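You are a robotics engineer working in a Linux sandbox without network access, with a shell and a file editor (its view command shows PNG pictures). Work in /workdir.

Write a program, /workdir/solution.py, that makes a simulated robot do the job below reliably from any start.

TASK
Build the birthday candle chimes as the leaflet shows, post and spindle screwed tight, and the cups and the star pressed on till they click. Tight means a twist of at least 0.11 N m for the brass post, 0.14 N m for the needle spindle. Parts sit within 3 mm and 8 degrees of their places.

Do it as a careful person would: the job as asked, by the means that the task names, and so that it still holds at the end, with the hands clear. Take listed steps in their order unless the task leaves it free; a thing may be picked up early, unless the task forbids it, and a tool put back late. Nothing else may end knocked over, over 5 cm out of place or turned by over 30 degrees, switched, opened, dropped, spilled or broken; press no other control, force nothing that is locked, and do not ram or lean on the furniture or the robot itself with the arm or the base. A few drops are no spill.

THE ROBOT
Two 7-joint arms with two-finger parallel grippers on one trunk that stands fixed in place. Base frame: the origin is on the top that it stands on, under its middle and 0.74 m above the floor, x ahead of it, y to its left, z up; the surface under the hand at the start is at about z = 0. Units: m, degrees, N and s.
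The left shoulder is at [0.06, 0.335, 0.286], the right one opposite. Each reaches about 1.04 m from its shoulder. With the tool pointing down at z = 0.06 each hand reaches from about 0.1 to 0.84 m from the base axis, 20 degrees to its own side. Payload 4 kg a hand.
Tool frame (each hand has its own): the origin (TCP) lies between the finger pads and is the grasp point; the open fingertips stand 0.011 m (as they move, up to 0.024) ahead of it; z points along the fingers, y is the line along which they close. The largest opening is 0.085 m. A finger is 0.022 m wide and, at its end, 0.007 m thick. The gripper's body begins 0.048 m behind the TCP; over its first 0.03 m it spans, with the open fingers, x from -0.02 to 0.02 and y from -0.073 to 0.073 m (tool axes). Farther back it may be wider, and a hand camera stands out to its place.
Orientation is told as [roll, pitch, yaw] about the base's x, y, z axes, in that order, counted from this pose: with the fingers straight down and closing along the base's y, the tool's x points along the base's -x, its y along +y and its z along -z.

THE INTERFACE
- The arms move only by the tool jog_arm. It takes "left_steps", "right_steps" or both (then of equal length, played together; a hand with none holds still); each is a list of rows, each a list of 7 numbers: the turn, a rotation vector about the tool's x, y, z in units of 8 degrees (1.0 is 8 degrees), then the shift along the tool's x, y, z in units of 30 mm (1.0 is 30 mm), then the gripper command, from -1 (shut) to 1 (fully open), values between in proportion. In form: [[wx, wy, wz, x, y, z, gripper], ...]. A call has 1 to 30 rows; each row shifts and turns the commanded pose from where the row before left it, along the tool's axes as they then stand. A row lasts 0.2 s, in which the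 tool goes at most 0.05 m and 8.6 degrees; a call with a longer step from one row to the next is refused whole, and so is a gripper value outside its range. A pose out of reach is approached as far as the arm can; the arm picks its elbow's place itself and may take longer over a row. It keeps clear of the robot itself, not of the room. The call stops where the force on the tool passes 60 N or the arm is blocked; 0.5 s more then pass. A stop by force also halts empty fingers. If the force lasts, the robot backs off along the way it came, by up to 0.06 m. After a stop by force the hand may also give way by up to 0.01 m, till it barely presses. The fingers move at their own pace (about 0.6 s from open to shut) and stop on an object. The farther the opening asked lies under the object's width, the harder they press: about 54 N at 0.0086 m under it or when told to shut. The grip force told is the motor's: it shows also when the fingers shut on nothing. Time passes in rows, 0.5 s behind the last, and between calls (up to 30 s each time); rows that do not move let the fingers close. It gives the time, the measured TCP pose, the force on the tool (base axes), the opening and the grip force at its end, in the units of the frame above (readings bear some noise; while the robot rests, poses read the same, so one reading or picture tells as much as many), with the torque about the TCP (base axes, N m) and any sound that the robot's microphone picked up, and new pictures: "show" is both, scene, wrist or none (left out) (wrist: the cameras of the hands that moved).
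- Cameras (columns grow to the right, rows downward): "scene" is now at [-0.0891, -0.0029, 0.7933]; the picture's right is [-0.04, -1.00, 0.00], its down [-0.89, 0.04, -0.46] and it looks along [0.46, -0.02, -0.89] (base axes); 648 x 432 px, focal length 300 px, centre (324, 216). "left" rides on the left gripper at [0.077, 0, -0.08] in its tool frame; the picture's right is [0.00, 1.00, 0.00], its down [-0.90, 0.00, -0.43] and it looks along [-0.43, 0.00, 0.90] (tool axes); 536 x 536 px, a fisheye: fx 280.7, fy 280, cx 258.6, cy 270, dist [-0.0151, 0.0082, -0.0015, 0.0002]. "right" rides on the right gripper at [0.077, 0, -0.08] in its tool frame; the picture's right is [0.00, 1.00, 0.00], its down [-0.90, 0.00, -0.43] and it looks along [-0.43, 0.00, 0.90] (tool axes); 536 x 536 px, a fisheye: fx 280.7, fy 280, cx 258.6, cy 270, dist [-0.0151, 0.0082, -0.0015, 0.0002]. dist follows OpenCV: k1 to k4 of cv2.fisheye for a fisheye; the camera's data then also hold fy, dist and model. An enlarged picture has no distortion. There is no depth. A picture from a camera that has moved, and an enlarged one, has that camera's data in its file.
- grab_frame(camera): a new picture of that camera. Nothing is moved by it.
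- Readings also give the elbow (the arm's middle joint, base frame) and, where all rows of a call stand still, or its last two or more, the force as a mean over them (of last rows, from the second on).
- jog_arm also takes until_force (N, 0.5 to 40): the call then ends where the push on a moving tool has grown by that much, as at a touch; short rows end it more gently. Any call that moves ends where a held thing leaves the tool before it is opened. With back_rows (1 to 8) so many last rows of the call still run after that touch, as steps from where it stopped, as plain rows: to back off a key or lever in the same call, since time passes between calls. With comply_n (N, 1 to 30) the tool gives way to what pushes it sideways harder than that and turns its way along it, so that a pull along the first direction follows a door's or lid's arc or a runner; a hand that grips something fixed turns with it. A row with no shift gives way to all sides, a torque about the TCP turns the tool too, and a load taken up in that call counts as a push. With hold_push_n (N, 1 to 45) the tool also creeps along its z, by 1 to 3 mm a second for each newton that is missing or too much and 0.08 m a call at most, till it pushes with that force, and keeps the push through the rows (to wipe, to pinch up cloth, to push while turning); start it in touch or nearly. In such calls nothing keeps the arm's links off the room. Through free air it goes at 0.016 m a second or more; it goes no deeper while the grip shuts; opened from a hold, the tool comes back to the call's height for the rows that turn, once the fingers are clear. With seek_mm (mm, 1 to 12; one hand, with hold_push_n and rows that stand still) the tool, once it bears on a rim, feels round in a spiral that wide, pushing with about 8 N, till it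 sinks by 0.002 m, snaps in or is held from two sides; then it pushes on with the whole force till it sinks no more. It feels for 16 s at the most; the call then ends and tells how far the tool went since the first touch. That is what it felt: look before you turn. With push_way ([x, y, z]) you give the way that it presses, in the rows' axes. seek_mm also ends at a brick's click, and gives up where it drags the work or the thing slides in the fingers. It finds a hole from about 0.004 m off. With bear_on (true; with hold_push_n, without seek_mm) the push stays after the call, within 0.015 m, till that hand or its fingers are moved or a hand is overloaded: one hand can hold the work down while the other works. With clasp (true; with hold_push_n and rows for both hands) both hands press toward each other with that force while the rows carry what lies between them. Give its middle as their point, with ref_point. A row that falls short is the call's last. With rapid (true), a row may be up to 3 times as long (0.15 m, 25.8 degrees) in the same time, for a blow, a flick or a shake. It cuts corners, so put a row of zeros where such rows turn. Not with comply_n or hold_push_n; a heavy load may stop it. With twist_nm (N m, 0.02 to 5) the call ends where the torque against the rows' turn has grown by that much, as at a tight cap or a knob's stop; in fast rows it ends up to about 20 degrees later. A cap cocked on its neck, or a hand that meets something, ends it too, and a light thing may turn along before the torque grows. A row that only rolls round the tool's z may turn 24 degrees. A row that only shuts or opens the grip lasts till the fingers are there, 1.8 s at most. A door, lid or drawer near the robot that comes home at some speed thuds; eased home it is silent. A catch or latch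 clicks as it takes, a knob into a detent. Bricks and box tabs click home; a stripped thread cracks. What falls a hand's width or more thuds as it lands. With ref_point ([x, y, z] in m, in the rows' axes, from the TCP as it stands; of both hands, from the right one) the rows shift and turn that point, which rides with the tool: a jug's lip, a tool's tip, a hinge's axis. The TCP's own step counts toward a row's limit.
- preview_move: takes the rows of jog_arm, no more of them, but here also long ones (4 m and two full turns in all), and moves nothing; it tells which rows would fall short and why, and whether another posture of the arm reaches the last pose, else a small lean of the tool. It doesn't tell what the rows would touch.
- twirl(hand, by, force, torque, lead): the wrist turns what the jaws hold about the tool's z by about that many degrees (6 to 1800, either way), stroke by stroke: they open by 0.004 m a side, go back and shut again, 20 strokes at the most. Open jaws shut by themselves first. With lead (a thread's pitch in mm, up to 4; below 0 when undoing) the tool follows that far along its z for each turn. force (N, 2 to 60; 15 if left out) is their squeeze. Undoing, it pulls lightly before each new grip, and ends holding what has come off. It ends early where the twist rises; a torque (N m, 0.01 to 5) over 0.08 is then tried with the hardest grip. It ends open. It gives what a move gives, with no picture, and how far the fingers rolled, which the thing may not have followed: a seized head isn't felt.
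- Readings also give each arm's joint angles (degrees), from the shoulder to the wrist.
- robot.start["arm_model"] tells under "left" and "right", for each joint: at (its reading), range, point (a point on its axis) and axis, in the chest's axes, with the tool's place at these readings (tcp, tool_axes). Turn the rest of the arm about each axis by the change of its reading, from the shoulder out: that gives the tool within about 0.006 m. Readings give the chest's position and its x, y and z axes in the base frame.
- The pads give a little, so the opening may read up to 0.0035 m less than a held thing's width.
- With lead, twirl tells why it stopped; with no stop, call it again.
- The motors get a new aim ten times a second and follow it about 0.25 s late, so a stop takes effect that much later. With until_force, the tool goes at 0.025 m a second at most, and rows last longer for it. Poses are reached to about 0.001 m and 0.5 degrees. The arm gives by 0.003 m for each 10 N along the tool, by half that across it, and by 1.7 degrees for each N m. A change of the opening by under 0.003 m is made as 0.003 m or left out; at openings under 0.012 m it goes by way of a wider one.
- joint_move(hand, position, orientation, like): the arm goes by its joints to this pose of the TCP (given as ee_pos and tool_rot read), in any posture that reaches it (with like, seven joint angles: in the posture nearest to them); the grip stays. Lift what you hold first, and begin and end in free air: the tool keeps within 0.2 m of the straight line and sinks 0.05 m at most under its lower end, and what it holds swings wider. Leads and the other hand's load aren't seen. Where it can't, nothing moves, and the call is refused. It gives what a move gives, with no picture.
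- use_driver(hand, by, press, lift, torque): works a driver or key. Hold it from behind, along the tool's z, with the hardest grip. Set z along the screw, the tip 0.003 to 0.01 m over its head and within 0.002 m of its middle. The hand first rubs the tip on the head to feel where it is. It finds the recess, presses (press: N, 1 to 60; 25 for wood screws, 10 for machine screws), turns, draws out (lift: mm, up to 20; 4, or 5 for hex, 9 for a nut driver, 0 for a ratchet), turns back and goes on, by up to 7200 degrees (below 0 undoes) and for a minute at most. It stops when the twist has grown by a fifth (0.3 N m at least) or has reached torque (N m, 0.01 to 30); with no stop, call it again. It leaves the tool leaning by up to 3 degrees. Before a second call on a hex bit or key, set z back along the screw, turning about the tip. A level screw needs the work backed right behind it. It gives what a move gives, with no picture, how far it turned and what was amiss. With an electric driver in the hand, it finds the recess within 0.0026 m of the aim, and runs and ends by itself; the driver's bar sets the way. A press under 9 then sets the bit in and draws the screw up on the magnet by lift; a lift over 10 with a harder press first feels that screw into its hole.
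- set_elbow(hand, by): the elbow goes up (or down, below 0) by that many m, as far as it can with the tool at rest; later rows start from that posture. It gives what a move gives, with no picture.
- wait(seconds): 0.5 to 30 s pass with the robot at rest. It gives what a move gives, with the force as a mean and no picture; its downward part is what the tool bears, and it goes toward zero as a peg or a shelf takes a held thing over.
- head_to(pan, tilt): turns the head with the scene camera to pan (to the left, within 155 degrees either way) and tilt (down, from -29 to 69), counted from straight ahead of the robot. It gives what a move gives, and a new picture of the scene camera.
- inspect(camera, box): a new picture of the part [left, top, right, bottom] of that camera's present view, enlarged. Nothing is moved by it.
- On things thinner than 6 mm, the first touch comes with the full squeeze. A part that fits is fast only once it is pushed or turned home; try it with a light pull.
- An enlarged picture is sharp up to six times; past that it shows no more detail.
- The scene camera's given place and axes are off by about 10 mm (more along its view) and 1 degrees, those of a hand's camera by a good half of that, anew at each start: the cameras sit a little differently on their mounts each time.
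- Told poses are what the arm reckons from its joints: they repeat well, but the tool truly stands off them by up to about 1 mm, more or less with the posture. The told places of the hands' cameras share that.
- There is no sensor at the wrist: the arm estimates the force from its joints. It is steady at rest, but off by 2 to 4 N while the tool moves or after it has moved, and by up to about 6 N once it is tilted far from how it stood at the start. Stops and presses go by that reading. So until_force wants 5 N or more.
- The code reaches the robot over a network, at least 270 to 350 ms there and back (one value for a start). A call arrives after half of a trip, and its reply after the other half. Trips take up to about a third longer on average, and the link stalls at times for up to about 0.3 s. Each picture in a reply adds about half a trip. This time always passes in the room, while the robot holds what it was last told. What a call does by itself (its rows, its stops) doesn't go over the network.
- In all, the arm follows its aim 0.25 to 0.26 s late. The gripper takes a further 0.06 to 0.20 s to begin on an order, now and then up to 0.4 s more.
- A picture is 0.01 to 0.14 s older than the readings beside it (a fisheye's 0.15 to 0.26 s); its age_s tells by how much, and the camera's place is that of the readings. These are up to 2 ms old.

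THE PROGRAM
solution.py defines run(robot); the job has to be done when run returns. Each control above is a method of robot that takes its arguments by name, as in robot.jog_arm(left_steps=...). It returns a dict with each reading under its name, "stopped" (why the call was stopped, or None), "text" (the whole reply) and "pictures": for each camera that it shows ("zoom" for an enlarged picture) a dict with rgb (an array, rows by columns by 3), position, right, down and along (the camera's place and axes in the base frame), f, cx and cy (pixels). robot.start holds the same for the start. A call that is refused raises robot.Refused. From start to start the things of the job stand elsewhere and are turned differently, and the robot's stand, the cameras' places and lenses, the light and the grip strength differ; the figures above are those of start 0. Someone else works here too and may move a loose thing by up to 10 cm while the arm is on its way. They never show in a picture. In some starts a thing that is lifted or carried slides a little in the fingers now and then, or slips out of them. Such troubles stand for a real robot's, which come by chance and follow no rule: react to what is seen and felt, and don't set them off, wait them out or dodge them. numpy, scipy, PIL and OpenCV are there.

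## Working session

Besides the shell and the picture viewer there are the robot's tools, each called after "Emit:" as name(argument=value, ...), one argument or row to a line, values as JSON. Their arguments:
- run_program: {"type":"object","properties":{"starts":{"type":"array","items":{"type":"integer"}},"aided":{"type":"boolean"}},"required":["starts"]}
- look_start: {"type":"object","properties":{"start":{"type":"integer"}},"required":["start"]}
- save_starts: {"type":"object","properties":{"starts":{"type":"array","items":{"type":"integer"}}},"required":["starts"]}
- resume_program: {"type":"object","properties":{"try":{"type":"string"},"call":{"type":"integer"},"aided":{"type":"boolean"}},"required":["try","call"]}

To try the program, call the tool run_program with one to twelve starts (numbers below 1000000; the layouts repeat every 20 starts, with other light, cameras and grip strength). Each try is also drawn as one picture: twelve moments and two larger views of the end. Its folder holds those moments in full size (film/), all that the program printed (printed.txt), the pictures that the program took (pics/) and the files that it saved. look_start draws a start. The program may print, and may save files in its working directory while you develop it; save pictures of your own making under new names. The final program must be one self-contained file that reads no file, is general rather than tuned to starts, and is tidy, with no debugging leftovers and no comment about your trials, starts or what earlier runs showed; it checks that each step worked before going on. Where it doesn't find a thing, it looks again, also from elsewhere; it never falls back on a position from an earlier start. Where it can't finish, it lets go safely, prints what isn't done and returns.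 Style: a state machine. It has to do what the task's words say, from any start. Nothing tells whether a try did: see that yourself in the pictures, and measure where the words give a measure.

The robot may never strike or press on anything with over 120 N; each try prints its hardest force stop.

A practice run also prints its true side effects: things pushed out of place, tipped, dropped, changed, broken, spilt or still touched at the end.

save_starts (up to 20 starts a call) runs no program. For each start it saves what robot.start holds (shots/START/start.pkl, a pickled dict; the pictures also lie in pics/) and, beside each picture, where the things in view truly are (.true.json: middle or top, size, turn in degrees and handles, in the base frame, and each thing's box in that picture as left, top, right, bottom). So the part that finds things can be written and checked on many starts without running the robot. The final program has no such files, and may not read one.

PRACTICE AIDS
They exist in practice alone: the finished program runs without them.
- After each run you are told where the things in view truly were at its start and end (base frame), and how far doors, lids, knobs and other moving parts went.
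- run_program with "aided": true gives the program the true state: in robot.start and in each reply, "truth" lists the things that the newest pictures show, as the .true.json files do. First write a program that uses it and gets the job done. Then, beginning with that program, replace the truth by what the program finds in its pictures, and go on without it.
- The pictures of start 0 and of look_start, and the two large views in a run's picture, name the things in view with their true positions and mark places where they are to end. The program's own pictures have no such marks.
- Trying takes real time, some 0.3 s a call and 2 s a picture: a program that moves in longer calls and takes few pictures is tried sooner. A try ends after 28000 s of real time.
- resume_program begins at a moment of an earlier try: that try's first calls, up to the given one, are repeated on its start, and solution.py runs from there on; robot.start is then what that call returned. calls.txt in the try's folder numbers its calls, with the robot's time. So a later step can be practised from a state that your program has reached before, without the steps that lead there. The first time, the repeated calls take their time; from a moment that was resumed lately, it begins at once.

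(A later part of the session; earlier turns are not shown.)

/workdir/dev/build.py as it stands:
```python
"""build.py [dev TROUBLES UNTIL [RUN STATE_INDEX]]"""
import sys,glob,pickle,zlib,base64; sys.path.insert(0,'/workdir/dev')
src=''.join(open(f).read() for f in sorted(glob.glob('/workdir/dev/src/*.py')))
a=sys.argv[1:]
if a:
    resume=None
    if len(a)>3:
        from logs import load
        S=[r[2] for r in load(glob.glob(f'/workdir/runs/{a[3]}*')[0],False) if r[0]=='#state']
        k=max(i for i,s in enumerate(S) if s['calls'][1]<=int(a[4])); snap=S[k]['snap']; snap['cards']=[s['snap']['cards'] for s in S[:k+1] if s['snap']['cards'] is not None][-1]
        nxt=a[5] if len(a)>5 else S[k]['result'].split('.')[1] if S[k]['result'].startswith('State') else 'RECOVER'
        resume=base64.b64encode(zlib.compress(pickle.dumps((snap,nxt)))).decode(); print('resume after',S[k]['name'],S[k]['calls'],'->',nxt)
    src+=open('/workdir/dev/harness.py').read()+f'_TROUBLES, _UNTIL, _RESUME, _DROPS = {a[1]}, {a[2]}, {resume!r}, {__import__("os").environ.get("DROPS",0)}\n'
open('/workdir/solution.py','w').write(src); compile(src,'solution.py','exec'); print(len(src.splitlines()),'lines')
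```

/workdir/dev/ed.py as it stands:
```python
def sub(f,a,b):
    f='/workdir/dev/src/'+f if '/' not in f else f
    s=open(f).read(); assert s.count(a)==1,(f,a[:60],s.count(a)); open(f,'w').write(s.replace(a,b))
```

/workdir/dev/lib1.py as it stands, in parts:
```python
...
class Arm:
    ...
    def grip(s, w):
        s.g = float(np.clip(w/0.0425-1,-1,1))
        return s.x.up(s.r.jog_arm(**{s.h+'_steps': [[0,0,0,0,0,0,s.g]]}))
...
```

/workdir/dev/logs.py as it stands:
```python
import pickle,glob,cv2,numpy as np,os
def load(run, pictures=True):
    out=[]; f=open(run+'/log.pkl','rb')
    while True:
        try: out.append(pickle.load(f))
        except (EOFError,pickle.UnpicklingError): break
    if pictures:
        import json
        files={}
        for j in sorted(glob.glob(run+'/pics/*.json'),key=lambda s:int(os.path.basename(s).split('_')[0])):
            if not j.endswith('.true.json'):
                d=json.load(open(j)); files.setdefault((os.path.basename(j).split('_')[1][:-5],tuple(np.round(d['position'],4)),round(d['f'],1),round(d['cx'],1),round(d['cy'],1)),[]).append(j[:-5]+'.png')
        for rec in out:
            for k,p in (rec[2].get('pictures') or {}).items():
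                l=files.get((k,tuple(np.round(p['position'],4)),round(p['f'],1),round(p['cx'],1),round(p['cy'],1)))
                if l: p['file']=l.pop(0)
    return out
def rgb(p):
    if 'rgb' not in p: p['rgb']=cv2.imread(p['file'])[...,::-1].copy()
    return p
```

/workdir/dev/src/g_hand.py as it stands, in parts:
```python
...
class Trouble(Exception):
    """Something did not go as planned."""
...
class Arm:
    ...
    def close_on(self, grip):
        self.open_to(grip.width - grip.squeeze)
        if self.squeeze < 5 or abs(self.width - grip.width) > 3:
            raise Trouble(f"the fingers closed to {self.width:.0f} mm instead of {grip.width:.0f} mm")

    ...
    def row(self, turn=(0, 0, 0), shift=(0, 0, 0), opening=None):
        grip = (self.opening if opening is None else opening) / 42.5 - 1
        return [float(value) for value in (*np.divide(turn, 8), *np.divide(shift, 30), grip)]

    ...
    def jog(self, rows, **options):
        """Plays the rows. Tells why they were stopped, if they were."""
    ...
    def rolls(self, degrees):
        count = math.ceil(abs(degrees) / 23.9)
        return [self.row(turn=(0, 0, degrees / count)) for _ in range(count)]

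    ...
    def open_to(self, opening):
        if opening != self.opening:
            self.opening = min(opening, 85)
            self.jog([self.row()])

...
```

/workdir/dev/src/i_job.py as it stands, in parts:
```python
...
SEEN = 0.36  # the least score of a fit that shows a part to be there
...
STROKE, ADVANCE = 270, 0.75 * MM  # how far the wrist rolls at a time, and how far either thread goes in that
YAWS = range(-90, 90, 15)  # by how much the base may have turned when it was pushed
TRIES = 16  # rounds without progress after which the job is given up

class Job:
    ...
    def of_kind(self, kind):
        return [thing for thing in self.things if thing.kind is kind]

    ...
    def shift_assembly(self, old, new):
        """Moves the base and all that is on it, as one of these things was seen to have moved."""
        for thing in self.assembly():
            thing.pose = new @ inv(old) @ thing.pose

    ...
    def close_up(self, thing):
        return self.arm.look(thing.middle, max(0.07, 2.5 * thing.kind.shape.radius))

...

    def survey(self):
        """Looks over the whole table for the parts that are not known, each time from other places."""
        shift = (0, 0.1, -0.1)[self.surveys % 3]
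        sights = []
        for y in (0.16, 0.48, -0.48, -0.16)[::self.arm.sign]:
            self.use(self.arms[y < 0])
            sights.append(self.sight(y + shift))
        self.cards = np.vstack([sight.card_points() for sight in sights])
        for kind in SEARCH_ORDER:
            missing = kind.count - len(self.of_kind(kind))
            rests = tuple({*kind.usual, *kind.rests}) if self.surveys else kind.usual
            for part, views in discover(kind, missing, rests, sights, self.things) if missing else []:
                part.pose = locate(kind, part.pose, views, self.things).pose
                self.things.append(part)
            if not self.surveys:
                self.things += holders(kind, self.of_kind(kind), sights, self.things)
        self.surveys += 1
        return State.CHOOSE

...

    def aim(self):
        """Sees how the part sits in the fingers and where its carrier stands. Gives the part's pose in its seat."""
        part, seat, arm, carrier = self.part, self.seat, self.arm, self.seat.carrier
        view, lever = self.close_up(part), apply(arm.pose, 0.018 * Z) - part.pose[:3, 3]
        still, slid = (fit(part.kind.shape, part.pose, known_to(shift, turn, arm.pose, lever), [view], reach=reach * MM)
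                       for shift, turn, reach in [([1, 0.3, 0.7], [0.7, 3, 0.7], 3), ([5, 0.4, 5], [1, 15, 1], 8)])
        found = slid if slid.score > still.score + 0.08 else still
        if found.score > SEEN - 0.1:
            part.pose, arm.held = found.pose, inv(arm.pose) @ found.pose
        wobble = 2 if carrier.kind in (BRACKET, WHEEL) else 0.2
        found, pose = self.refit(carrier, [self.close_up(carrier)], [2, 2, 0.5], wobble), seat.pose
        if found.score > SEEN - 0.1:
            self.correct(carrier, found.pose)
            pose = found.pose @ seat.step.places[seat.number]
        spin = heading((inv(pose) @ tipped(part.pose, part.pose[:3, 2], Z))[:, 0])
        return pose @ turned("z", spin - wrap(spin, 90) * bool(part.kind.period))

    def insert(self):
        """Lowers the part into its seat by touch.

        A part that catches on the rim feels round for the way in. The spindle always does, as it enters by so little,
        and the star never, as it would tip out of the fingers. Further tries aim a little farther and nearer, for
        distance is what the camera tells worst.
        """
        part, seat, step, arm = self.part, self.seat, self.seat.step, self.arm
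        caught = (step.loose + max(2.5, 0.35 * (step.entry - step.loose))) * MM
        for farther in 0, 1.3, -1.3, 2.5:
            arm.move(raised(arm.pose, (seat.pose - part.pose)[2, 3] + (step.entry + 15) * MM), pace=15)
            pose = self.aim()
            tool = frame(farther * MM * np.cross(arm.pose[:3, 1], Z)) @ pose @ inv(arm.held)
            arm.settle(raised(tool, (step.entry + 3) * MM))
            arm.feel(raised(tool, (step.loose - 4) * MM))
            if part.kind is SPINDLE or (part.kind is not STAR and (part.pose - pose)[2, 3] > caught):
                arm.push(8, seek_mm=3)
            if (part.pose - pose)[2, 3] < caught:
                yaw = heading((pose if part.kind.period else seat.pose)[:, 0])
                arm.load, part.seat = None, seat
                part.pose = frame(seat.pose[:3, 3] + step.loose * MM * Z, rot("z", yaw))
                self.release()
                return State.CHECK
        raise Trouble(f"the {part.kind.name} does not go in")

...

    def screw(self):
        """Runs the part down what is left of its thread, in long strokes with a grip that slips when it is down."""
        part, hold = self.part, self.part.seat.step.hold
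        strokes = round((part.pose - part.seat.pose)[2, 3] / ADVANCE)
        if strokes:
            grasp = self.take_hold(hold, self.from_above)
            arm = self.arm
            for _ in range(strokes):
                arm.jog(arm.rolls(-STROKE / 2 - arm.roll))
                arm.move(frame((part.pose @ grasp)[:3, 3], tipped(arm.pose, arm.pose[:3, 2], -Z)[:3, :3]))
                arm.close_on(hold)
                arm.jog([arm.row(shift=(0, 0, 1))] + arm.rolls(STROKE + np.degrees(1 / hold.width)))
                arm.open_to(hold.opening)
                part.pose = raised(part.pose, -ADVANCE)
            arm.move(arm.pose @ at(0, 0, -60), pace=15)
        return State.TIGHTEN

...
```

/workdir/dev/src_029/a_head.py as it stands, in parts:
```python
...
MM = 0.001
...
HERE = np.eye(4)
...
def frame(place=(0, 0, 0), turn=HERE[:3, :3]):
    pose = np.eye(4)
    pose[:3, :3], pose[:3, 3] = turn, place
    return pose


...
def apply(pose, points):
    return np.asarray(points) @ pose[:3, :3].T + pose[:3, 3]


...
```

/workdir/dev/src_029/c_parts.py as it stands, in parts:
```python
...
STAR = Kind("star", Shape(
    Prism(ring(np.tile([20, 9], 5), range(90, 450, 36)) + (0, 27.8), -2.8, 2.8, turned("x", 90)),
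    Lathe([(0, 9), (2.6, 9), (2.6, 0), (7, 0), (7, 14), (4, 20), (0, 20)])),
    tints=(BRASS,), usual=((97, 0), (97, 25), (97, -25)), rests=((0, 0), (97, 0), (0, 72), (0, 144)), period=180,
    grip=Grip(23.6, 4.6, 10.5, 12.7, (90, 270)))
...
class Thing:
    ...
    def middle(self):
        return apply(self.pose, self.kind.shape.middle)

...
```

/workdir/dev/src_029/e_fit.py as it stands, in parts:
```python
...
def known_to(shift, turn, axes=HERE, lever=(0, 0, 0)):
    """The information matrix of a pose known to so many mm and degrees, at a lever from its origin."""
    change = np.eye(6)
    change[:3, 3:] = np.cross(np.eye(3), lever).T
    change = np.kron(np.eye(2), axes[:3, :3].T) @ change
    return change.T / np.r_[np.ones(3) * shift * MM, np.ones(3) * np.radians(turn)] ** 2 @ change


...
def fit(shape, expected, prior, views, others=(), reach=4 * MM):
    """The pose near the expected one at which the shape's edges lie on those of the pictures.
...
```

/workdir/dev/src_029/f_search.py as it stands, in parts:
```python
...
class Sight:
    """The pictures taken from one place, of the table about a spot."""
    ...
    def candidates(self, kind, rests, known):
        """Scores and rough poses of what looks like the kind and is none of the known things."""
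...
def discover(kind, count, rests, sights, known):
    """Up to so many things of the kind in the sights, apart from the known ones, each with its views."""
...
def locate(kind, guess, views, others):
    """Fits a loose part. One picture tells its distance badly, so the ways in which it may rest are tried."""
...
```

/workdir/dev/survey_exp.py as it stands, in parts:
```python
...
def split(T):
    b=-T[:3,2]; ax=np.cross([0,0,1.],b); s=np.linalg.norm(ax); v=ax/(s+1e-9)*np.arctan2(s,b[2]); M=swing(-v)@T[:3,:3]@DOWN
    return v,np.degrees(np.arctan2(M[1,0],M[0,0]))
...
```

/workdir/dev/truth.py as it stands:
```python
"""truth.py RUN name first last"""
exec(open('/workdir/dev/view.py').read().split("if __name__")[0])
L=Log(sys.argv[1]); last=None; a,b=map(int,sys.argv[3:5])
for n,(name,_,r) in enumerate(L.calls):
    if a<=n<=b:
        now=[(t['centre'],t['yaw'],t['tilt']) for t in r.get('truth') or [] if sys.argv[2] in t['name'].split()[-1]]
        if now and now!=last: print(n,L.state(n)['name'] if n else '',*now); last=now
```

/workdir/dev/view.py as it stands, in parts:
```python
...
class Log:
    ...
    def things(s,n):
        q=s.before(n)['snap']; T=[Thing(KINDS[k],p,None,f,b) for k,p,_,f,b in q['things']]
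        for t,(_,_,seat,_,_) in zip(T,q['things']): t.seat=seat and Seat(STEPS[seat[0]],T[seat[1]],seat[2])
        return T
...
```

```bash
cd /workdir; export OMP_NUM_THREADS=1; grep -n "spindle" runs/029_start82/trace.txt; python3 dev/calls.py 029_start82 507 522 | cut -c1-200; python3 dev/truth.py 029_start82 spindle 500 525; echo; python3 dev/calls.py 029_start84 578 596 | cut -c1-200; python3 dev/truth.py 029_start84 bell 575 600
```

```text
95:  770 #436 r choose   spindle  cpu 0.1  -> FIND
96:  779 #439 r find     spindle  cpu 1.7 spi0.31 spi0.54 spi0.54 spi0.38 spi0.54 spi0.56 spi0.37 -> PLAN
97:  783 #444 r plan     spindle  cpu 2.0 cost 0.1* -> APPROACH
98:  783 #445 r approach spindle  cpu 0.3 spi0.52 spi0.53 spi0.39 spi0.61 -> PICK
99:  794 #449 r pick     spindle  cpu 0.0  -> SET_DOWN
100:  802 #452 r set_down spindle  cpu 0.9  -> REVIEW
101:  818 #458 r review   spindle  cpu 4.4 bas0.34 bas0.62 bas0.32 bas0.31 bas0.34 bas0.32 bas0.32 -> CHOOSE
102:  823 #461 l choose   spindle  cpu 0.1  -> FIND
103:  834 #463 l find     spindle  cpu 1.0 spi0.26 spi0.20 spi0.22 spi0.22 spi0.56 spi0.59 spi0.59 -> PLAN
104:  840 #468 l plan     spindle  cpu 2.6 cost 0.8* -> APPROACH
105:  840 #469 l approach spindle  cpu 0.3 spi0.59 spi0.59 spi0.59 spi0.65 -> PICK
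106:  855 #473 l pick     spindle  cpu 0.0  -> SET_DOWN
107:  864 #476 l set_down spindle  cpu 0.6  -> REVIEW
108:  877 #481 l review   spindle  cpu 3.2 bas0.32 bas0.66 bas0.32 bas0.34 bas0.35 bas0.32 bas0.32 -> CHOOSE
109:  882 #484 r choose   spindle  cpu 0.1  -> FIND
110:  894 #487 r find     spindle  cpu 0.9 spi0.28 spi0.59 spi0.58 spi0.58 spi0.59 spi0.59 spi0.57 -> PLAN
111:  900 #492 l plan     spindle  cpu 0.7 cost 3.7 -> APPROACH
112:  910 #496 l approach spindle  cpu 0.3 spi0.58 spi0.57 spi0.54 spi0.71 -> PICK
113:  921 #501 l pick     spindle  cpu 0.0  -> CARRY
114:  929 #504 l carry    spindle  cpu 0.5 bas0.58 -> INSERT
115:  936 #507 l insert   spindle  cpu 0.3 spi0.74 spi0.82 pos0.73 -> CHECK
116:  964 #516 l check    spindle  cpu 0.1 spi0.63 -> CHOOSE
117:  964 #517 l choose   spindle  cpu 0.0  -> SCREW
118:  964 #517 l screw    spindle  cpu 0.5 spi0.69 -> TIGHTEN
119: 1082 #563 l tighten  spindle  cpu 0.7 spi0.76 -> REVIEW
120: 1129 #591 l review   spindle  cpu 3.5 bas0.30 bas0.67 bas0.31 bas0.30 bas0.34 bas0.31 bas0.31 -> CHOOSE
507 inspect l 
508 jog_arm l 2r d=[14.6 0.0 8.3] w=[0.0 0.0 0.0] g15.0  t938 p=[236.5 -85.8 157.3] r=[-0.1 -60.3 -154.9] F=[-1.8 2.0 0.3] Tz=0.46 w21.6/26
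509 inspect l 
510 inspect l 
511 jog_arm l 2r d=[10.5 0.2 5.2] w=[-0.2 -1.0 0.4] g15.0  t940 p=[237.1 -85.7 145.2] r=[0.9 -61.1 -155.9] F=[-2.2 1.6 1.0] Tz=0.38 w21.6/26
512 jog_arm l 7r d=[8.4 -0.0 4.6] w=[-0.1 -0.2 -0.1] g15.0 {until_force: 6} t942 p=[236.1 -86.6 140.5] r=[0.8 -61.1 -155.8] F=[-1.7 0.3 1.4] Tz=0.33 w22.0/25 STOP stopped in row 5 (left hand): the for
513 jog_arm l 5r d=[0.0 0.0 0.0] w=[0.0 0.0 0.0] g15.0 {hold_push_n: 8 seek_mm: 3} t960 p=[236.9 -86.8 138.5] r=[0.5 -62.7 -156.6] F=[-1.3 0.6 9.7] Tz=0.44 w21.6/26
514 jog_arm l 1r d=[0.0 0.0 0.0] w=[0.0 0.0 0.0] g30.6  t962 p=[237.0 -86.8 138.4] r=[0.4 -62.7 -156.5] F=[-2.5 1.1 1.1] Tz=0.39 w30.8/0
515 jog_arm l 3r d=[-0.0 -0.0 -35.0] w=[-0.0 0.0 -0.0] g30.6  t963 p=[264.4 -73.0 151.6] r=[0.8 -62.4 -156.5] F=[-4.3 1.5 2.5] Tz=0.43 w30.8/0
516 jog_arm l 1r d=[-2.3 1.5 -1.7] w=[0.4 -0.3 -0.0] g30.6  t964 p=[265.5 -74.0 153.8] r=[0.1 -62.8 -156.0] F=[-3.6 2.4 1.6] Tz=0.48 w30.8/0
517 inspect l 
518 jog_arm l 1r d=[0.0 0.0 0.0] w=[0.0 0.0 0.0] g20.8  t966 p=[265.5 -74.1 153.7] r=[0.2 -62.8 -156.5] F=[-3.6 1.6 0.8] Tz=0.42 w20.9/0
519 preview l 9r d=[-133.9 2.7 41.0] w=[29.7 52.4 58.6] g20.8 every row is in reach
520 jog_arm l 21r d=[-136.4 5.9 40.0] w=[29.7 52.4 58.6] g20.8  t972 p=[220.0 -94.4 215.2] r=[0.1 0.0 144.9] F=[-0.4 1.5 0.9] Tz=0.15 w20.9/0
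521 inspect l 
522 jog_arm l 15r d=[-0.1 0.7 35.7] w=[0.1 -0.0 0.1] g20.8 {until_force: 8} t976 p=[220.1 -95.1 179.2] r=[0.1 -0.1 145.0] F=[0.5 0.3 0.3] Tz=0.12 w20.9/0
500 approach ([0.389, -0.184, 0.008], 126.0, 97)
503 pick ([0.389, -0.184, 0.008], 127.0, 97)
504 pick ([0.389, -0.183, 0.038], 127.0, 97)
505 carry ([0.389, -0.183, 0.037], 127.0, 97)
506 carry ([0.219, -0.094, 0.198], 8.0, 1)
508 insert ([0.219, -0.094, 0.181], 8.0, 1)
511 insert ([0.22, -0.094, 0.169], 8.0, 0)
512 insert ([0.219, -0.095, 0.164], 8.0, 0)
513 insert ([0.219, -0.095, 0.164], 9.0, 0)

578 inspect l 
579 jog_arm l 16r d=[4.2 5.4 35.1] w=[8.1 -4.8 -0.3] g45.0 {until_force: 8} t1046 p=[155.7 92.1 133.0] r=[-5.0 -4.9 98.1] F=[-0.8 -1.0 -0.4] Tz=0.08 w44.9/0
580 jog_arm l 1r d=[0.0 0.0 0.0] w=[0.0 0.0 0.0] g32.5  t1047 p=[155.7 92.2 133.0] r=[-5.0 -4.9 98.1] F=[-0.8 -1.0 -0.2] Tz=0.08 w36.1/19
581 jog_arm l 5r d=[-2.6 -2.6 -29.8] w=[0.0 0.0 -0.0] g32.5  t1049 p=[155.3 91.6 163.2] r=[-5.0 -4.9 98.1] F=[-0.3 0.9 -3.7] Tz=-0.02 w36.1/18
582 preview l 8r d=[77.6 -29.0 -74.0] w=[-5.6 4.2 -15.0] g32.5 every row is in reach
583 jog_arm l 9r d=[77.6 -29.0 -74.0] w=[-5.6 4.2 -15.0] g32.5  t1052 p=[197.8 15.5 235.1] r=[-0.1 -0.1 112.9] F=[-1.0 -0.4 -1.0] Tz=0.01 w36.1/19
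584 inspect l 
585 jog_arm l 5r d=[0.1 0.1 62.1] w=[0.0 0.0 0.0] g32.5  t1055 p=[197.3 16.1 173.0] r=[-0.1 -0.1 112.8] F=[0.2 0.9 -1.8] Tz=0.06 w36.1/18
586 inspect l 
587 inspect l 
588 jog_arm l 2r d=[0.7 0.1 11.7] w=[2.3 -1.7 -0.0] g32.5  t1057 p=[197.9 15.3 160.6] r=[-2.4 -1.7 112.8] F=[-0.6 0.1 0.7] Tz=0.03 w36.1/18
589 jog_arm l 1r d=[-0.4 0.1 -0.7] w=[-0.0 -0.1 -0.1] g32.5  t1058 p=[197.7 15.5 162.0] r=[-2.4 -1.7 113.3] F=[-0.9 -1.2 -0.7] Tz=0.07 w36.1/19
590 jog_arm l 23r d=[0.9 1.5 33.7] w=[0.0 -0.1 0.4] g32.5 {until_force: 6} t1062 p=[197.3 14.8 147.0] r=[-2.2 -2.1 112.9] F=[2.0 -1.6 0.7] Tz=0.08 w36.1/19 STOP stopped in row 12 (left hand): the forc
591 jog_arm l 5r d=[0.0 0.0 0.0] w=[0.0 0.0 0.0] g32.5 {hold_push_n: 8 seek_mm: 3} t1081 p=[200.7 15.1 130.3] r=[-2.0 -2.4 111.5] F=[-2.7 2.9 7.8] Tz=0.08 w35.7/16
592 jog_arm l 1r d=[0.0 0.0 0.0] w=[0.0 0.0 0.0] g44.7  t1083 p=[200.4 15.6 130.3] r=[-2.0 -2.4 111.5] F=[-0.1 -1.0 -1.4] Tz=0.01 w45.3/0
593 jog_arm l 3r d=[0.0 0.0 -35.0] w=[-0.0 -0.0 0.0] g44.7  t1084 p=[201.8 12.6 162.4] r=[-2.5 -2.2 112.5] F=[1.0 -1.9 -2.3] Tz=0.0 w45.3/0
594 jog_arm l 1r d=[-2.0 1.3 -2.8] w=[-0.5 -0.2 1.0] g44.7  t1085 p=[200.1 13.1 165.1] r=[-1.9 -1.9 111.4] F=[0.1 0.8 -1.6] Tz=-0.03 w45.3/0
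595 inspect l 
596 preview l 12r d=[-467.6 -705.6 -175.9] w=[-2.5 0.5 -68.6] g44.7 every row is in reach
575 approach ([0.174, -0.361, 0.01], -22.0, 0) ([0.157, 0.093, 0.124], 82.0, 0)
580 pick ([0.174, -0.361, 0.01], -22.0, 0) ([0.157, 0.093, 0.124], 82.0, 1)
581 pick ([0.174, -0.361, 0.01], -22.0, 0) ([0.156, 0.093, 0.154], 82.0, 1)
583 carry ([0.174, -0.361, 0.01], -22.0, 0) ([0.198, 0.016, 0.226], 97.0, 7)
584 carry ([0.174, -0.361, 0.01], -22.0, 0) ([0.198, 0.016, 0.227], 97.0, 7)
585 insert ([0.174, -0.361, 0.01], -22.0, 0) ([0.197, 0.016, 0.164], 97.0, 7)
588 insert ([0.174, -0.361, 0.01], -22.0, 0) ([0.198, 0.016, 0.152], 97.0, 4)
589 insert ([0.174, -0.361, 0.01], -22.0, 0) ([0.198, 0.016, 0.153], 98.0, 5)
590 insert ([0.174, -0.361, 0.01], -22.0, 0) ([0.198, 0.016, 0.138], 97.0, 4)
591 insert ([0.174, -0.361, 0.01], -22.0, 0) ([0.201, 0.016, 0.124], 97.0, 1)
592 insert ([0.174, -0.361, 0.01], -22.0, 0) ([0.2, 0.016, 0.124], 98.0, 0)
```

```bash
cd /workdir; export OMP_NUM_THREADS=1; cat > /tmp/e1.py <<'E'
exec(open('/workdir/dev/ed.py').read())
sub('g_hand.py','''            raise Trouble(f"the fingers closed to {self.width:.0f} mm instead of {grip.width:.0f} mm")''',
'''            width = self.width
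            self.open_to(grip.opening)
            raise Trouble(f"the fingers closed to {width:.0f} mm instead of {grip.width:.0f} mm")''')
sub('i_job.py','''    def aim(self):
        """Sees how the part sits in the fingers and where its carrier stands. Gives the part's pose in its seat."""
        part, seat, arm, carrier = self.part, self.seat, self.arm, self.seat.carrier
        view, lever = self.close_up(part), apply(arm.pose, 0.018 * Z) - part.pose[:3, 3]
        still, slid = (fit(part.kind.shape, part.pose, known_to(shift, turn, arm.pose, lever), [view], reach=reach * MM)
                       for shift, turn, reach in [([1, 0.3, 0.7], [0.7, 3, 0.7], 3), ([5, 0.4, 5], [1, 15, 1], 8)])
        found = slid if slid.score > still.score + 0.08 else still
        if found.score > SEEN - 0.1:
            part.pose, arm.held = found.pose, inv(arm.pose) @ found.pose
        wobble''','''    def look_at_load(self):
        """Sees how the part sits in the fingers: as it was taken, or turned or slid between the pads."""
        part, arm, options = self.part, self.arm, []
        view, lever = self.close_up(part), apply(arm.pose, 0.018 * Z) - part.pose[:3, 3]
        for odds, shift, turn, reach in SLIPS:
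            found = fit(part.kind.shape, part.pose, known_to(shift, turn, arm.pose, lever), [view], reach=reach * MM)
            options.append((odds + found.score, found))
        found = max(options, key=lambda option: option[0])[1]
        if found.score < SEEN:
            raise Trouble(f"the {part.kind.name} has shifted in the fingers")
        part.pose, arm.held = found.pose, inv(arm.pose) @ found.pose

    def aim(self):
        """Sees where the part's carrier stands. Gives the part's pose in its seat."""
        part, seat, carrier = self.part, self.seat, self.seat.carrier
        wobble''')
sub('i_job.py','''            pose = self.aim()
''','''            self.look_at_load()
            pose = self.aim()
''')
sub('i_job.py','''TRIES = 16 ''','''TRIES = 24 ''')
sub('i_job.py','''YAWS = range''','''SLIPS = [  # the odds of a slip, its mm and degrees along the tool's axes, and how many mm away to look for it
    (0, [1, 0.3, 0.7], [0.7, 3, 0.7], 3), (-0.06, [3, 0.4, 3], [5, 5, 5], 5), (-0.1, [5, 0.4, 5], [1, 15, 1], 8)]
YAWS = range''')
sub('i_job.py','''                arm.jog([arm.row(shift=(0, 0, 1))] + arm.rolls(STROKE + np.degrees(1 / hold.width)))
''','''                arm.jog([arm.row(shift=(0, self.centre(), 1))] + arm.rolls(STROKE + np.degrees(1 / hold.width)))
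                self.centre()
''')
sub('i_job.py','''    def screw(self):
''','''    def centre(self):
        """Takes the held part to stand midway between the pads. Gives how many mm along the tool's y that moves it."""
        across = self.arm.pose[:3, 1] * [1, 1, 0]
        aside = (self.arm.pose - self.part.pose)[:3, 3] @ across
        self.shift_assembly(HERE, frame(aside * across))
        return aside / MM

    def screw(self):
''')
E
python3 /tmp/e1.py; cat > /tmp/sv.py <<'E'
exec(open('/workdir/dev/view.py').read().split("if __name__")[0])
def sights_of(L,s):
    ns=[n for n in L.views if s['calls'][0]<n<=s['calls'][1]]; out=[]
    for k in range(0,len(ns),4):
        out.append(Sight([L.view(n) for n in ns[k:k+4]],np.array([0.33,round(L.views[ns[k]]['tool'][1,3],2)]),0.27))
    return out
if __name__=='__main__':
  for run,first in ('029_start87',722),('029_start90',800):
    L=Log(run)
    for s in L.states:
        if s['name']=='survey' and s['calls'][0]>=first:
            S=sights_of(L,s); T=L.things(s['calls'][0]+1)
            for rests in STAR.usual,[(0,0)],[(0,72),(0,144)]:
                rough=sorted(((sc,apply(p,STAR.shape.middle)[:2].round(3).tolist()) for sg in S for sc,p in sg.candidates(STAR,rests,T)),reverse=True)
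                got=discover(STAR,2,rests,S,T)
                print(run,s['calls'],rests[0],[(round(float(a),2),b) for a,b in rough[:3]],[t.middle.round(3).tolist() for t,_ in got],flush=True)
E
python3 /tmp/sv.py
```

```text
029_start87 (739, 766) (97, 0) [(0.55, [0.563, -0.195]), (0.54, [0.562, -0.191]), (0.53, [0.553, -0.19])] [[0.069, -0.011, 0.006]]
029_start87 (739, 766) (0, 0) [(0.64, [0.433, 0.48]), (0.62, [0.391, 0.487]), (0.61, [0.436, 0.48])] []
029_start87 (739, 766) (0, 72) [(0.63, [0.435, 0.489]), (0.62, [0.552, -0.197]), (0.6, [0.438, 0.489])] [[0.553, -0.197, 0.02]]
029_start87 (777, 803) (97, 0) [(0.51, [0.578, -0.179]), (0.51, [0.58, -0.165]), (0.51, [0.419, 0.477])] []
029_start87 (777, 803) (0, 0) [(0.65, [0.361, 0.55]), (0.64, [0.36, 0.551]), (0.62, [0.358, 0.551])] []
029_start87 (777, 803) (0, 72) [(0.63, [0.551, -0.185]), (0.63, [0.548, -0.184]), (0.61, [0.414, -0.648])] [[0.509, -0.646, 0.035], [0.412, -0.645, 0.043]]
029_start87 (816, 842) (97, 0) [(0.58, [0.556, -0.183]), (0.56, [0.549, -0.185]), (0.55, [0.558, -0.184])] [[0.068, -0.011, 0.006]]
029_start87 (816, 842) (0, 0) [(0.64, [0.421, -0.455]), (0.61, [0.543, -0.185]), (0.6, [0.541, -0.19])] [[0.424, -0.454, 0.023]]
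029_start87 (816, 842) (0, 72) [(0.66, [0.553, -0.19]), (0.65, [0.553, -0.186]), (0.65, [0.553, -0.188])] [[0.431, -0.453, 0.019], [0.553, -0.19, 0.024]]
029_start87 (867, 893) (97, 0) [(0.58, [0.079, -0.016]), (0.55, [0.073, -0.012]), (0.54, [0.076, -0.011])] [[0.07, -0.011, 0.007]]
029_start87 (867, 893) (0, 0) [(0.63, [0.392, 0.487]), (0.61, [0.437, 0.479]), (0.6, [0.434, 0.481])] []
029_start87 (867, 893) (0, 72) [(0.64, [0.552, -0.197]), (0.6, [0.438, 0.491]), (0.59, [0.431, 0.492])] []
029_start90 (823, 849) (97, 0) [(0.85, [0.158, 0.207]), (0.78, [0.16, 0.209]), (0.77, [0.161, 0.206])] [[0.157, 0.208, 0.009]]
029_start90 (823, 849) (0, 0) [(0.66, [0.163, 0.206]), (0.65, [0.167, 0.204]), (0.63, [0.307, 0.499])] [[0.392, 0.429, 0.033]]
029_start90 (823, 849) (0, 72) [(0.74, [0.163, 0.203]), (0.71, [0.163, 0.203]), (0.7, [0.163, 0.205])] [[0.38, -0.698, 0.029], [0.359, -0.7, 0.024]]
```

```bash
cd /workdir; export OMP_NUM_THREADS=1; cat > /tmp/e2.py <<'E'
exec(open('/workdir/dev/ed.py').read())
sub('i_job.py','''    def survey(self):
''','''    def searches(self, kind):
        """The ways of lying to look for: at first only as in the kit, later also others, by turns last and first."""
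        if not self.surveys:
            return [kind.usual]
        return [kind.usual, kind.rests] if self.surveys % 2 else [kind.rests, kind.usual]

    def survey(self):
''')
sub('i_job.py','''            missing = kind.count - len(self.of_kind(kind))
            rests = tuple({*kind.usual, *kind.rests}) if self.surveys else kind.usual
            for part, views in discover(kind, missing, rests, sights, self.things) if missing else []:
                part.pose = locate(kind, part.pose, views, self.things).pose
                self.things.append(part)
''','''            for rests in self.searches(kind):
                missing = kind.count - len(self.of_kind(kind))
                for part, views in discover(kind, missing, rests, sights, self.things) if missing else []:
                    part.pose = locate(kind, part.pose, views, self.things).pose
                    self.things.append(part)
''')
E
python3 /tmp/e2.py; awk 'length>120' dev/src/*.py; python3 dev/build.py dev 8 3000 029_start87 711
```

```text
resume after carry (708, 711) -> INSERT
2074 lines
```

Emit:
resume_program(
  try="029_start87",
  call=711,
  aided=true,
)

```text
start 87: the program ran to its end; ended at 1348 s after 34 calls; force stops 0; side effects: none; picture: runs/030_start87/film.png
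truly, at the start (base frame, m): blue chime base middle [0.314, -0.05, 0.019], turned -90.0 degrees; red chime candle middle [0.353, 0.308, 0.051], turned -90.0 degrees; red chime candle middle [0.353, 0.248, 0.051], turned -90.0 degrees; red chime candle middle [0.353, 0.188, 0.051], turned -90.0 degrees; red chime candle middle [0.353, 0.128, 0.051], turned -90.0 degrees; steel bell bracket middle [0.295, -0.251, 0.039], turned -90.0 degrees; copper bell middle [0.179, -0.147, 0.01], turned 155.0 degrees; copper bell middle [0.178, -0.344, 0.01], turned 5.0 degrees; brass vane wheel middle [0.405, -0.425, 0.053], turned -76.0 degrees; brass candle cup middle [0.194, -0.016, 0.017], turned -71.0 degrees; brass candle cup middle [0.434, 0.252, 0.017], turned -131.0 degrees; brass candle cup middle [0.431, 0.317, 0.017], turned -42.0 degrees; brass candle cup middle [0.192, 0.298, 0.017], turned -154.0 degrees; brass post middle [0.38, -0.206, 0.061], turned -90.0 degrees; needle spindle middle [0.438, -0.006, 0.008], turned -3.0 degrees; yellow star middle [0.451, -0.273, 0.018], turned -165.0 degrees
truly, at the end (base frame, m): blue chime base middle [0.307, -0.05, 0.019], turned -94.0 degrees; red chime candle middle [0.352, -0.011, 0.071], turned -138.0 degrees; red chime candle middle [0.267, -0.004, 0.071], turned -137.0 degrees; red chime candle middle [0.346, -0.095, 0.071], turned -124.0 degrees; red chime candle middle [0.261, -0.089, 0.071], turned -124.0 degrees; steel bell bracket middle [0.307, -0.05, 0.123], turned -94.0 degrees; copper bell middle [0.304, -0.095, 0.124], turned 166.0 degrees; copper bell middle [0.31, -0.007, 0.124], turned 28.0 degrees; brass vane wheel middle [0.307, -0.05, 0.175], turned 84.0 degrees; brass candle cup middle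 [0.352, -0.01, 0.03], turned -88.0 degrees; brass candle cup middle [0.268, -0.004, 0.03], turned -177.0 degrees; brass candle cup middle [0.261, -0.089, 0.03], turned -110.0 degrees; brass candle cup middle [0.346, -0.095, 0.03], turned -171.0 degrees; brass post middle [0.307, -0.05, 0.075], turned -79.0 degrees; needle spindle middle [0.307, -0.05, 0.158], turned -10.0 degrees; yellow star middle [0.308, -0.05, 0.238], turned 86.0 degrees
end 1348s pos1 cup4 can4 bra1 spi1 bel2 whe1 sta1
```

```bash
cd /workdir; export OMP_NUM_THREADS=1; cat runs/030_start87/trace.txt; python3 dev/calls.py 030_start87 0 16 | cut -c1-200;  python3 dev/truth.py 030_start87 star 0 40; python3 dev/build.py dev 8 3000 029_start90 650
```

```text
 1287 #0   l insert   star     cpu 0.9 sta0.24 sta0.82 sta0.29 whe0.57 whe0.21 whe0.22 -> CHECK
 1299 #8   l check    star     cpu 0.4 sta0.89 sta0.89 sta0.87 -> CHOOSE
 1299 #9   l choose   star     cpu 0.0  -> PRESS
 1299 #9   l press    star     cpu 0.7 sta0.68 sta0.68 sta0.67 -> CHOOSE
 1318 #18  l choose   star     cpu 0.0  -> INSPECT
 1318 #18  l inspect  star     cpu 3.0 can0.70 can0.00 can0.74 can0.86 can0.75 bel0.83 bel0.73 -> FINISH
 1340 #29  l finish   star     cpu 0.1  -> DONE
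0 start r  t1287 p=[239.5 -709.6 359.2] r=[-0.1 0.1 -180.0] F=[-0.4 -0.2 0.2] Tz=0.07 w24.8/0
1 jog_arm l 1r d=[8.0 0.0 4.6] w=[-0.0 -0.0 -0.0] g19.0  t1289 p=[307.2 -25.7 251.5] r=[-0.6 -60.0 -93.1] F=[0.7 -3.5 -5.3] Tz=-0.12 w22.8/22
2 inspect l 
3 inspect l 
4 jog_arm l 2r d=[10.7 1.1 6.0] w=[-5.7 0.4 9.1] g19.0  t1292 p=[308.4 -25.5 240.2] r=[20.4 -58.1 -110.7] F=[1.0 -4.5 -5.6] Tz=-0.08 w22.8/22
5 jog_arm l 1r d=[0.8 0.2 0.6] w=[0.2 0.1 -0.1] g19.0  t1293 p=[309.1 -25.2 238.8] r=[20.3 -58.2 -110.6] F=[1.7 -3.5 -5.0] Tz=-0.25 w22.8/22
6 jog_arm l 10r d=[11.2 -2.8 7.1] w=[0.1 0.2 -0.1] g19.0 {until_force: 6} t1296 p=[309.8 -25.8 228.3] r=[20.5 -58.1 -110.5] F=[3.2 -3.0 -4.0] Tz=-0.03 w22.8/20 STOP stopped in row 10 (left hand): the 
7 jog_arm l 1r d=[0.0 0.0 0.0] w=[0.0 0.0 0.0] g31.8  t1298 p=[308.6 -25.7 228.3] r=[19.5 -57.7 -110.1] F=[1.5 -3.8 -5.7] Tz=-0.1 w31.6/0
8 jog_arm l 3r d=[0.0 -0.0 -35.0] w=[-0.0 -0.0 0.0] g31.8  t1299 p=[307.2 5.1 245.9] r=[19.6 -57.7 -110.1] F=[1.4 -2.9 -5.4] Tz=-0.24 w31.6/0
9 inspect l 
10 jog_arm l 1r d=[0.0 0.0 0.0] w=[0.0 0.0 0.0] g20.6  t1302 p=[307.2 4.8 245.4] r=[19.5 -57.7 -110.1] F=[1.3 -2.9 -5.4] Tz=-0.23 w20.8/0
11 preview l 8r d=[-103.9 64.7 14.4] w=[44.5 32.1 84.3] g20.6 every row is in reach
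12 jog_arm l 19r d=[-99.5 69.5 11.3] w=[44.5 32.1 84.3] g20.6  t1307 p=[308.1 -49.2 295.6] r=[0.1 0.1 176.6] F=[-0.9 -1.0 -2.1] Tz=0.21 w20.8/0
13 inspect l 
14 jog_arm l 15r d=[0.2 0.4 35.6] w=[0.1 -0.1 0.0] g20.6 {until_force: 8} t1311 p=[308.1 -49.4 259.9] r=[0.1 0.1 176.6] F=[-0.3 -0.5 -1.9] Tz=0.04 w20.8/0
15 jog_arm l 1r d=[0.0 0.0 0.0] w=[0.0 0.0 0.0] g0.0  t1313 p=[308.2 -49.4 259.8] r=[0.1 0.2 176.1] F=[0.4 0.1 -1.9] Tz=-0.03 w6.0/58
16 jog_arm l 4r d=[0.0 0.0 0.0] w=[0.0 0.0 -89.3] g0.0  t1315 p=[307.6 -49.9 260.0] r=[-0.1 0.0 -94.4] F=[-0.9 0.6 -2.3] Tz=-0.12 w6.0/58
0  ([0.307, -0.049, 0.269], -2.0, 11)
1 insert ([0.307, -0.049, 0.26], -2.0, 11)
3 insert ([0.307, -0.049, 0.261], -2.0, 11)
4 insert ([0.307, -0.049, 0.249], -2.0, 0)
5 insert ([0.308, -0.049, 0.248], -2.0, 0)
6 insert ([0.309, -0.049, 0.238], -2.0, 3)
7 insert ([0.308, -0.049, 0.238], -2.0, 1)
8 insert ([0.308, -0.049, 0.238], -2.0, 0)
15 press ([0.308, -0.049, 0.238], -4.0, 1)
16 press ([0.307, -0.05, 0.238], 86.0, 0)
17 press ([0.308, -0.05, 0.238], 86.0, 1)
resume after find (645, 650) -> PLAN
2074 lines
```

```bash
cd /workdir; export OMP_NUM_THREADS=1; DROPS=0 python3 dev/build.py dev 22 3000; cp -r dev/src dev/src_031; df -h /workdir | tail -1
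```

```text
2074 lines
/dev/vda        252G  2.9G   79G   4% /
```

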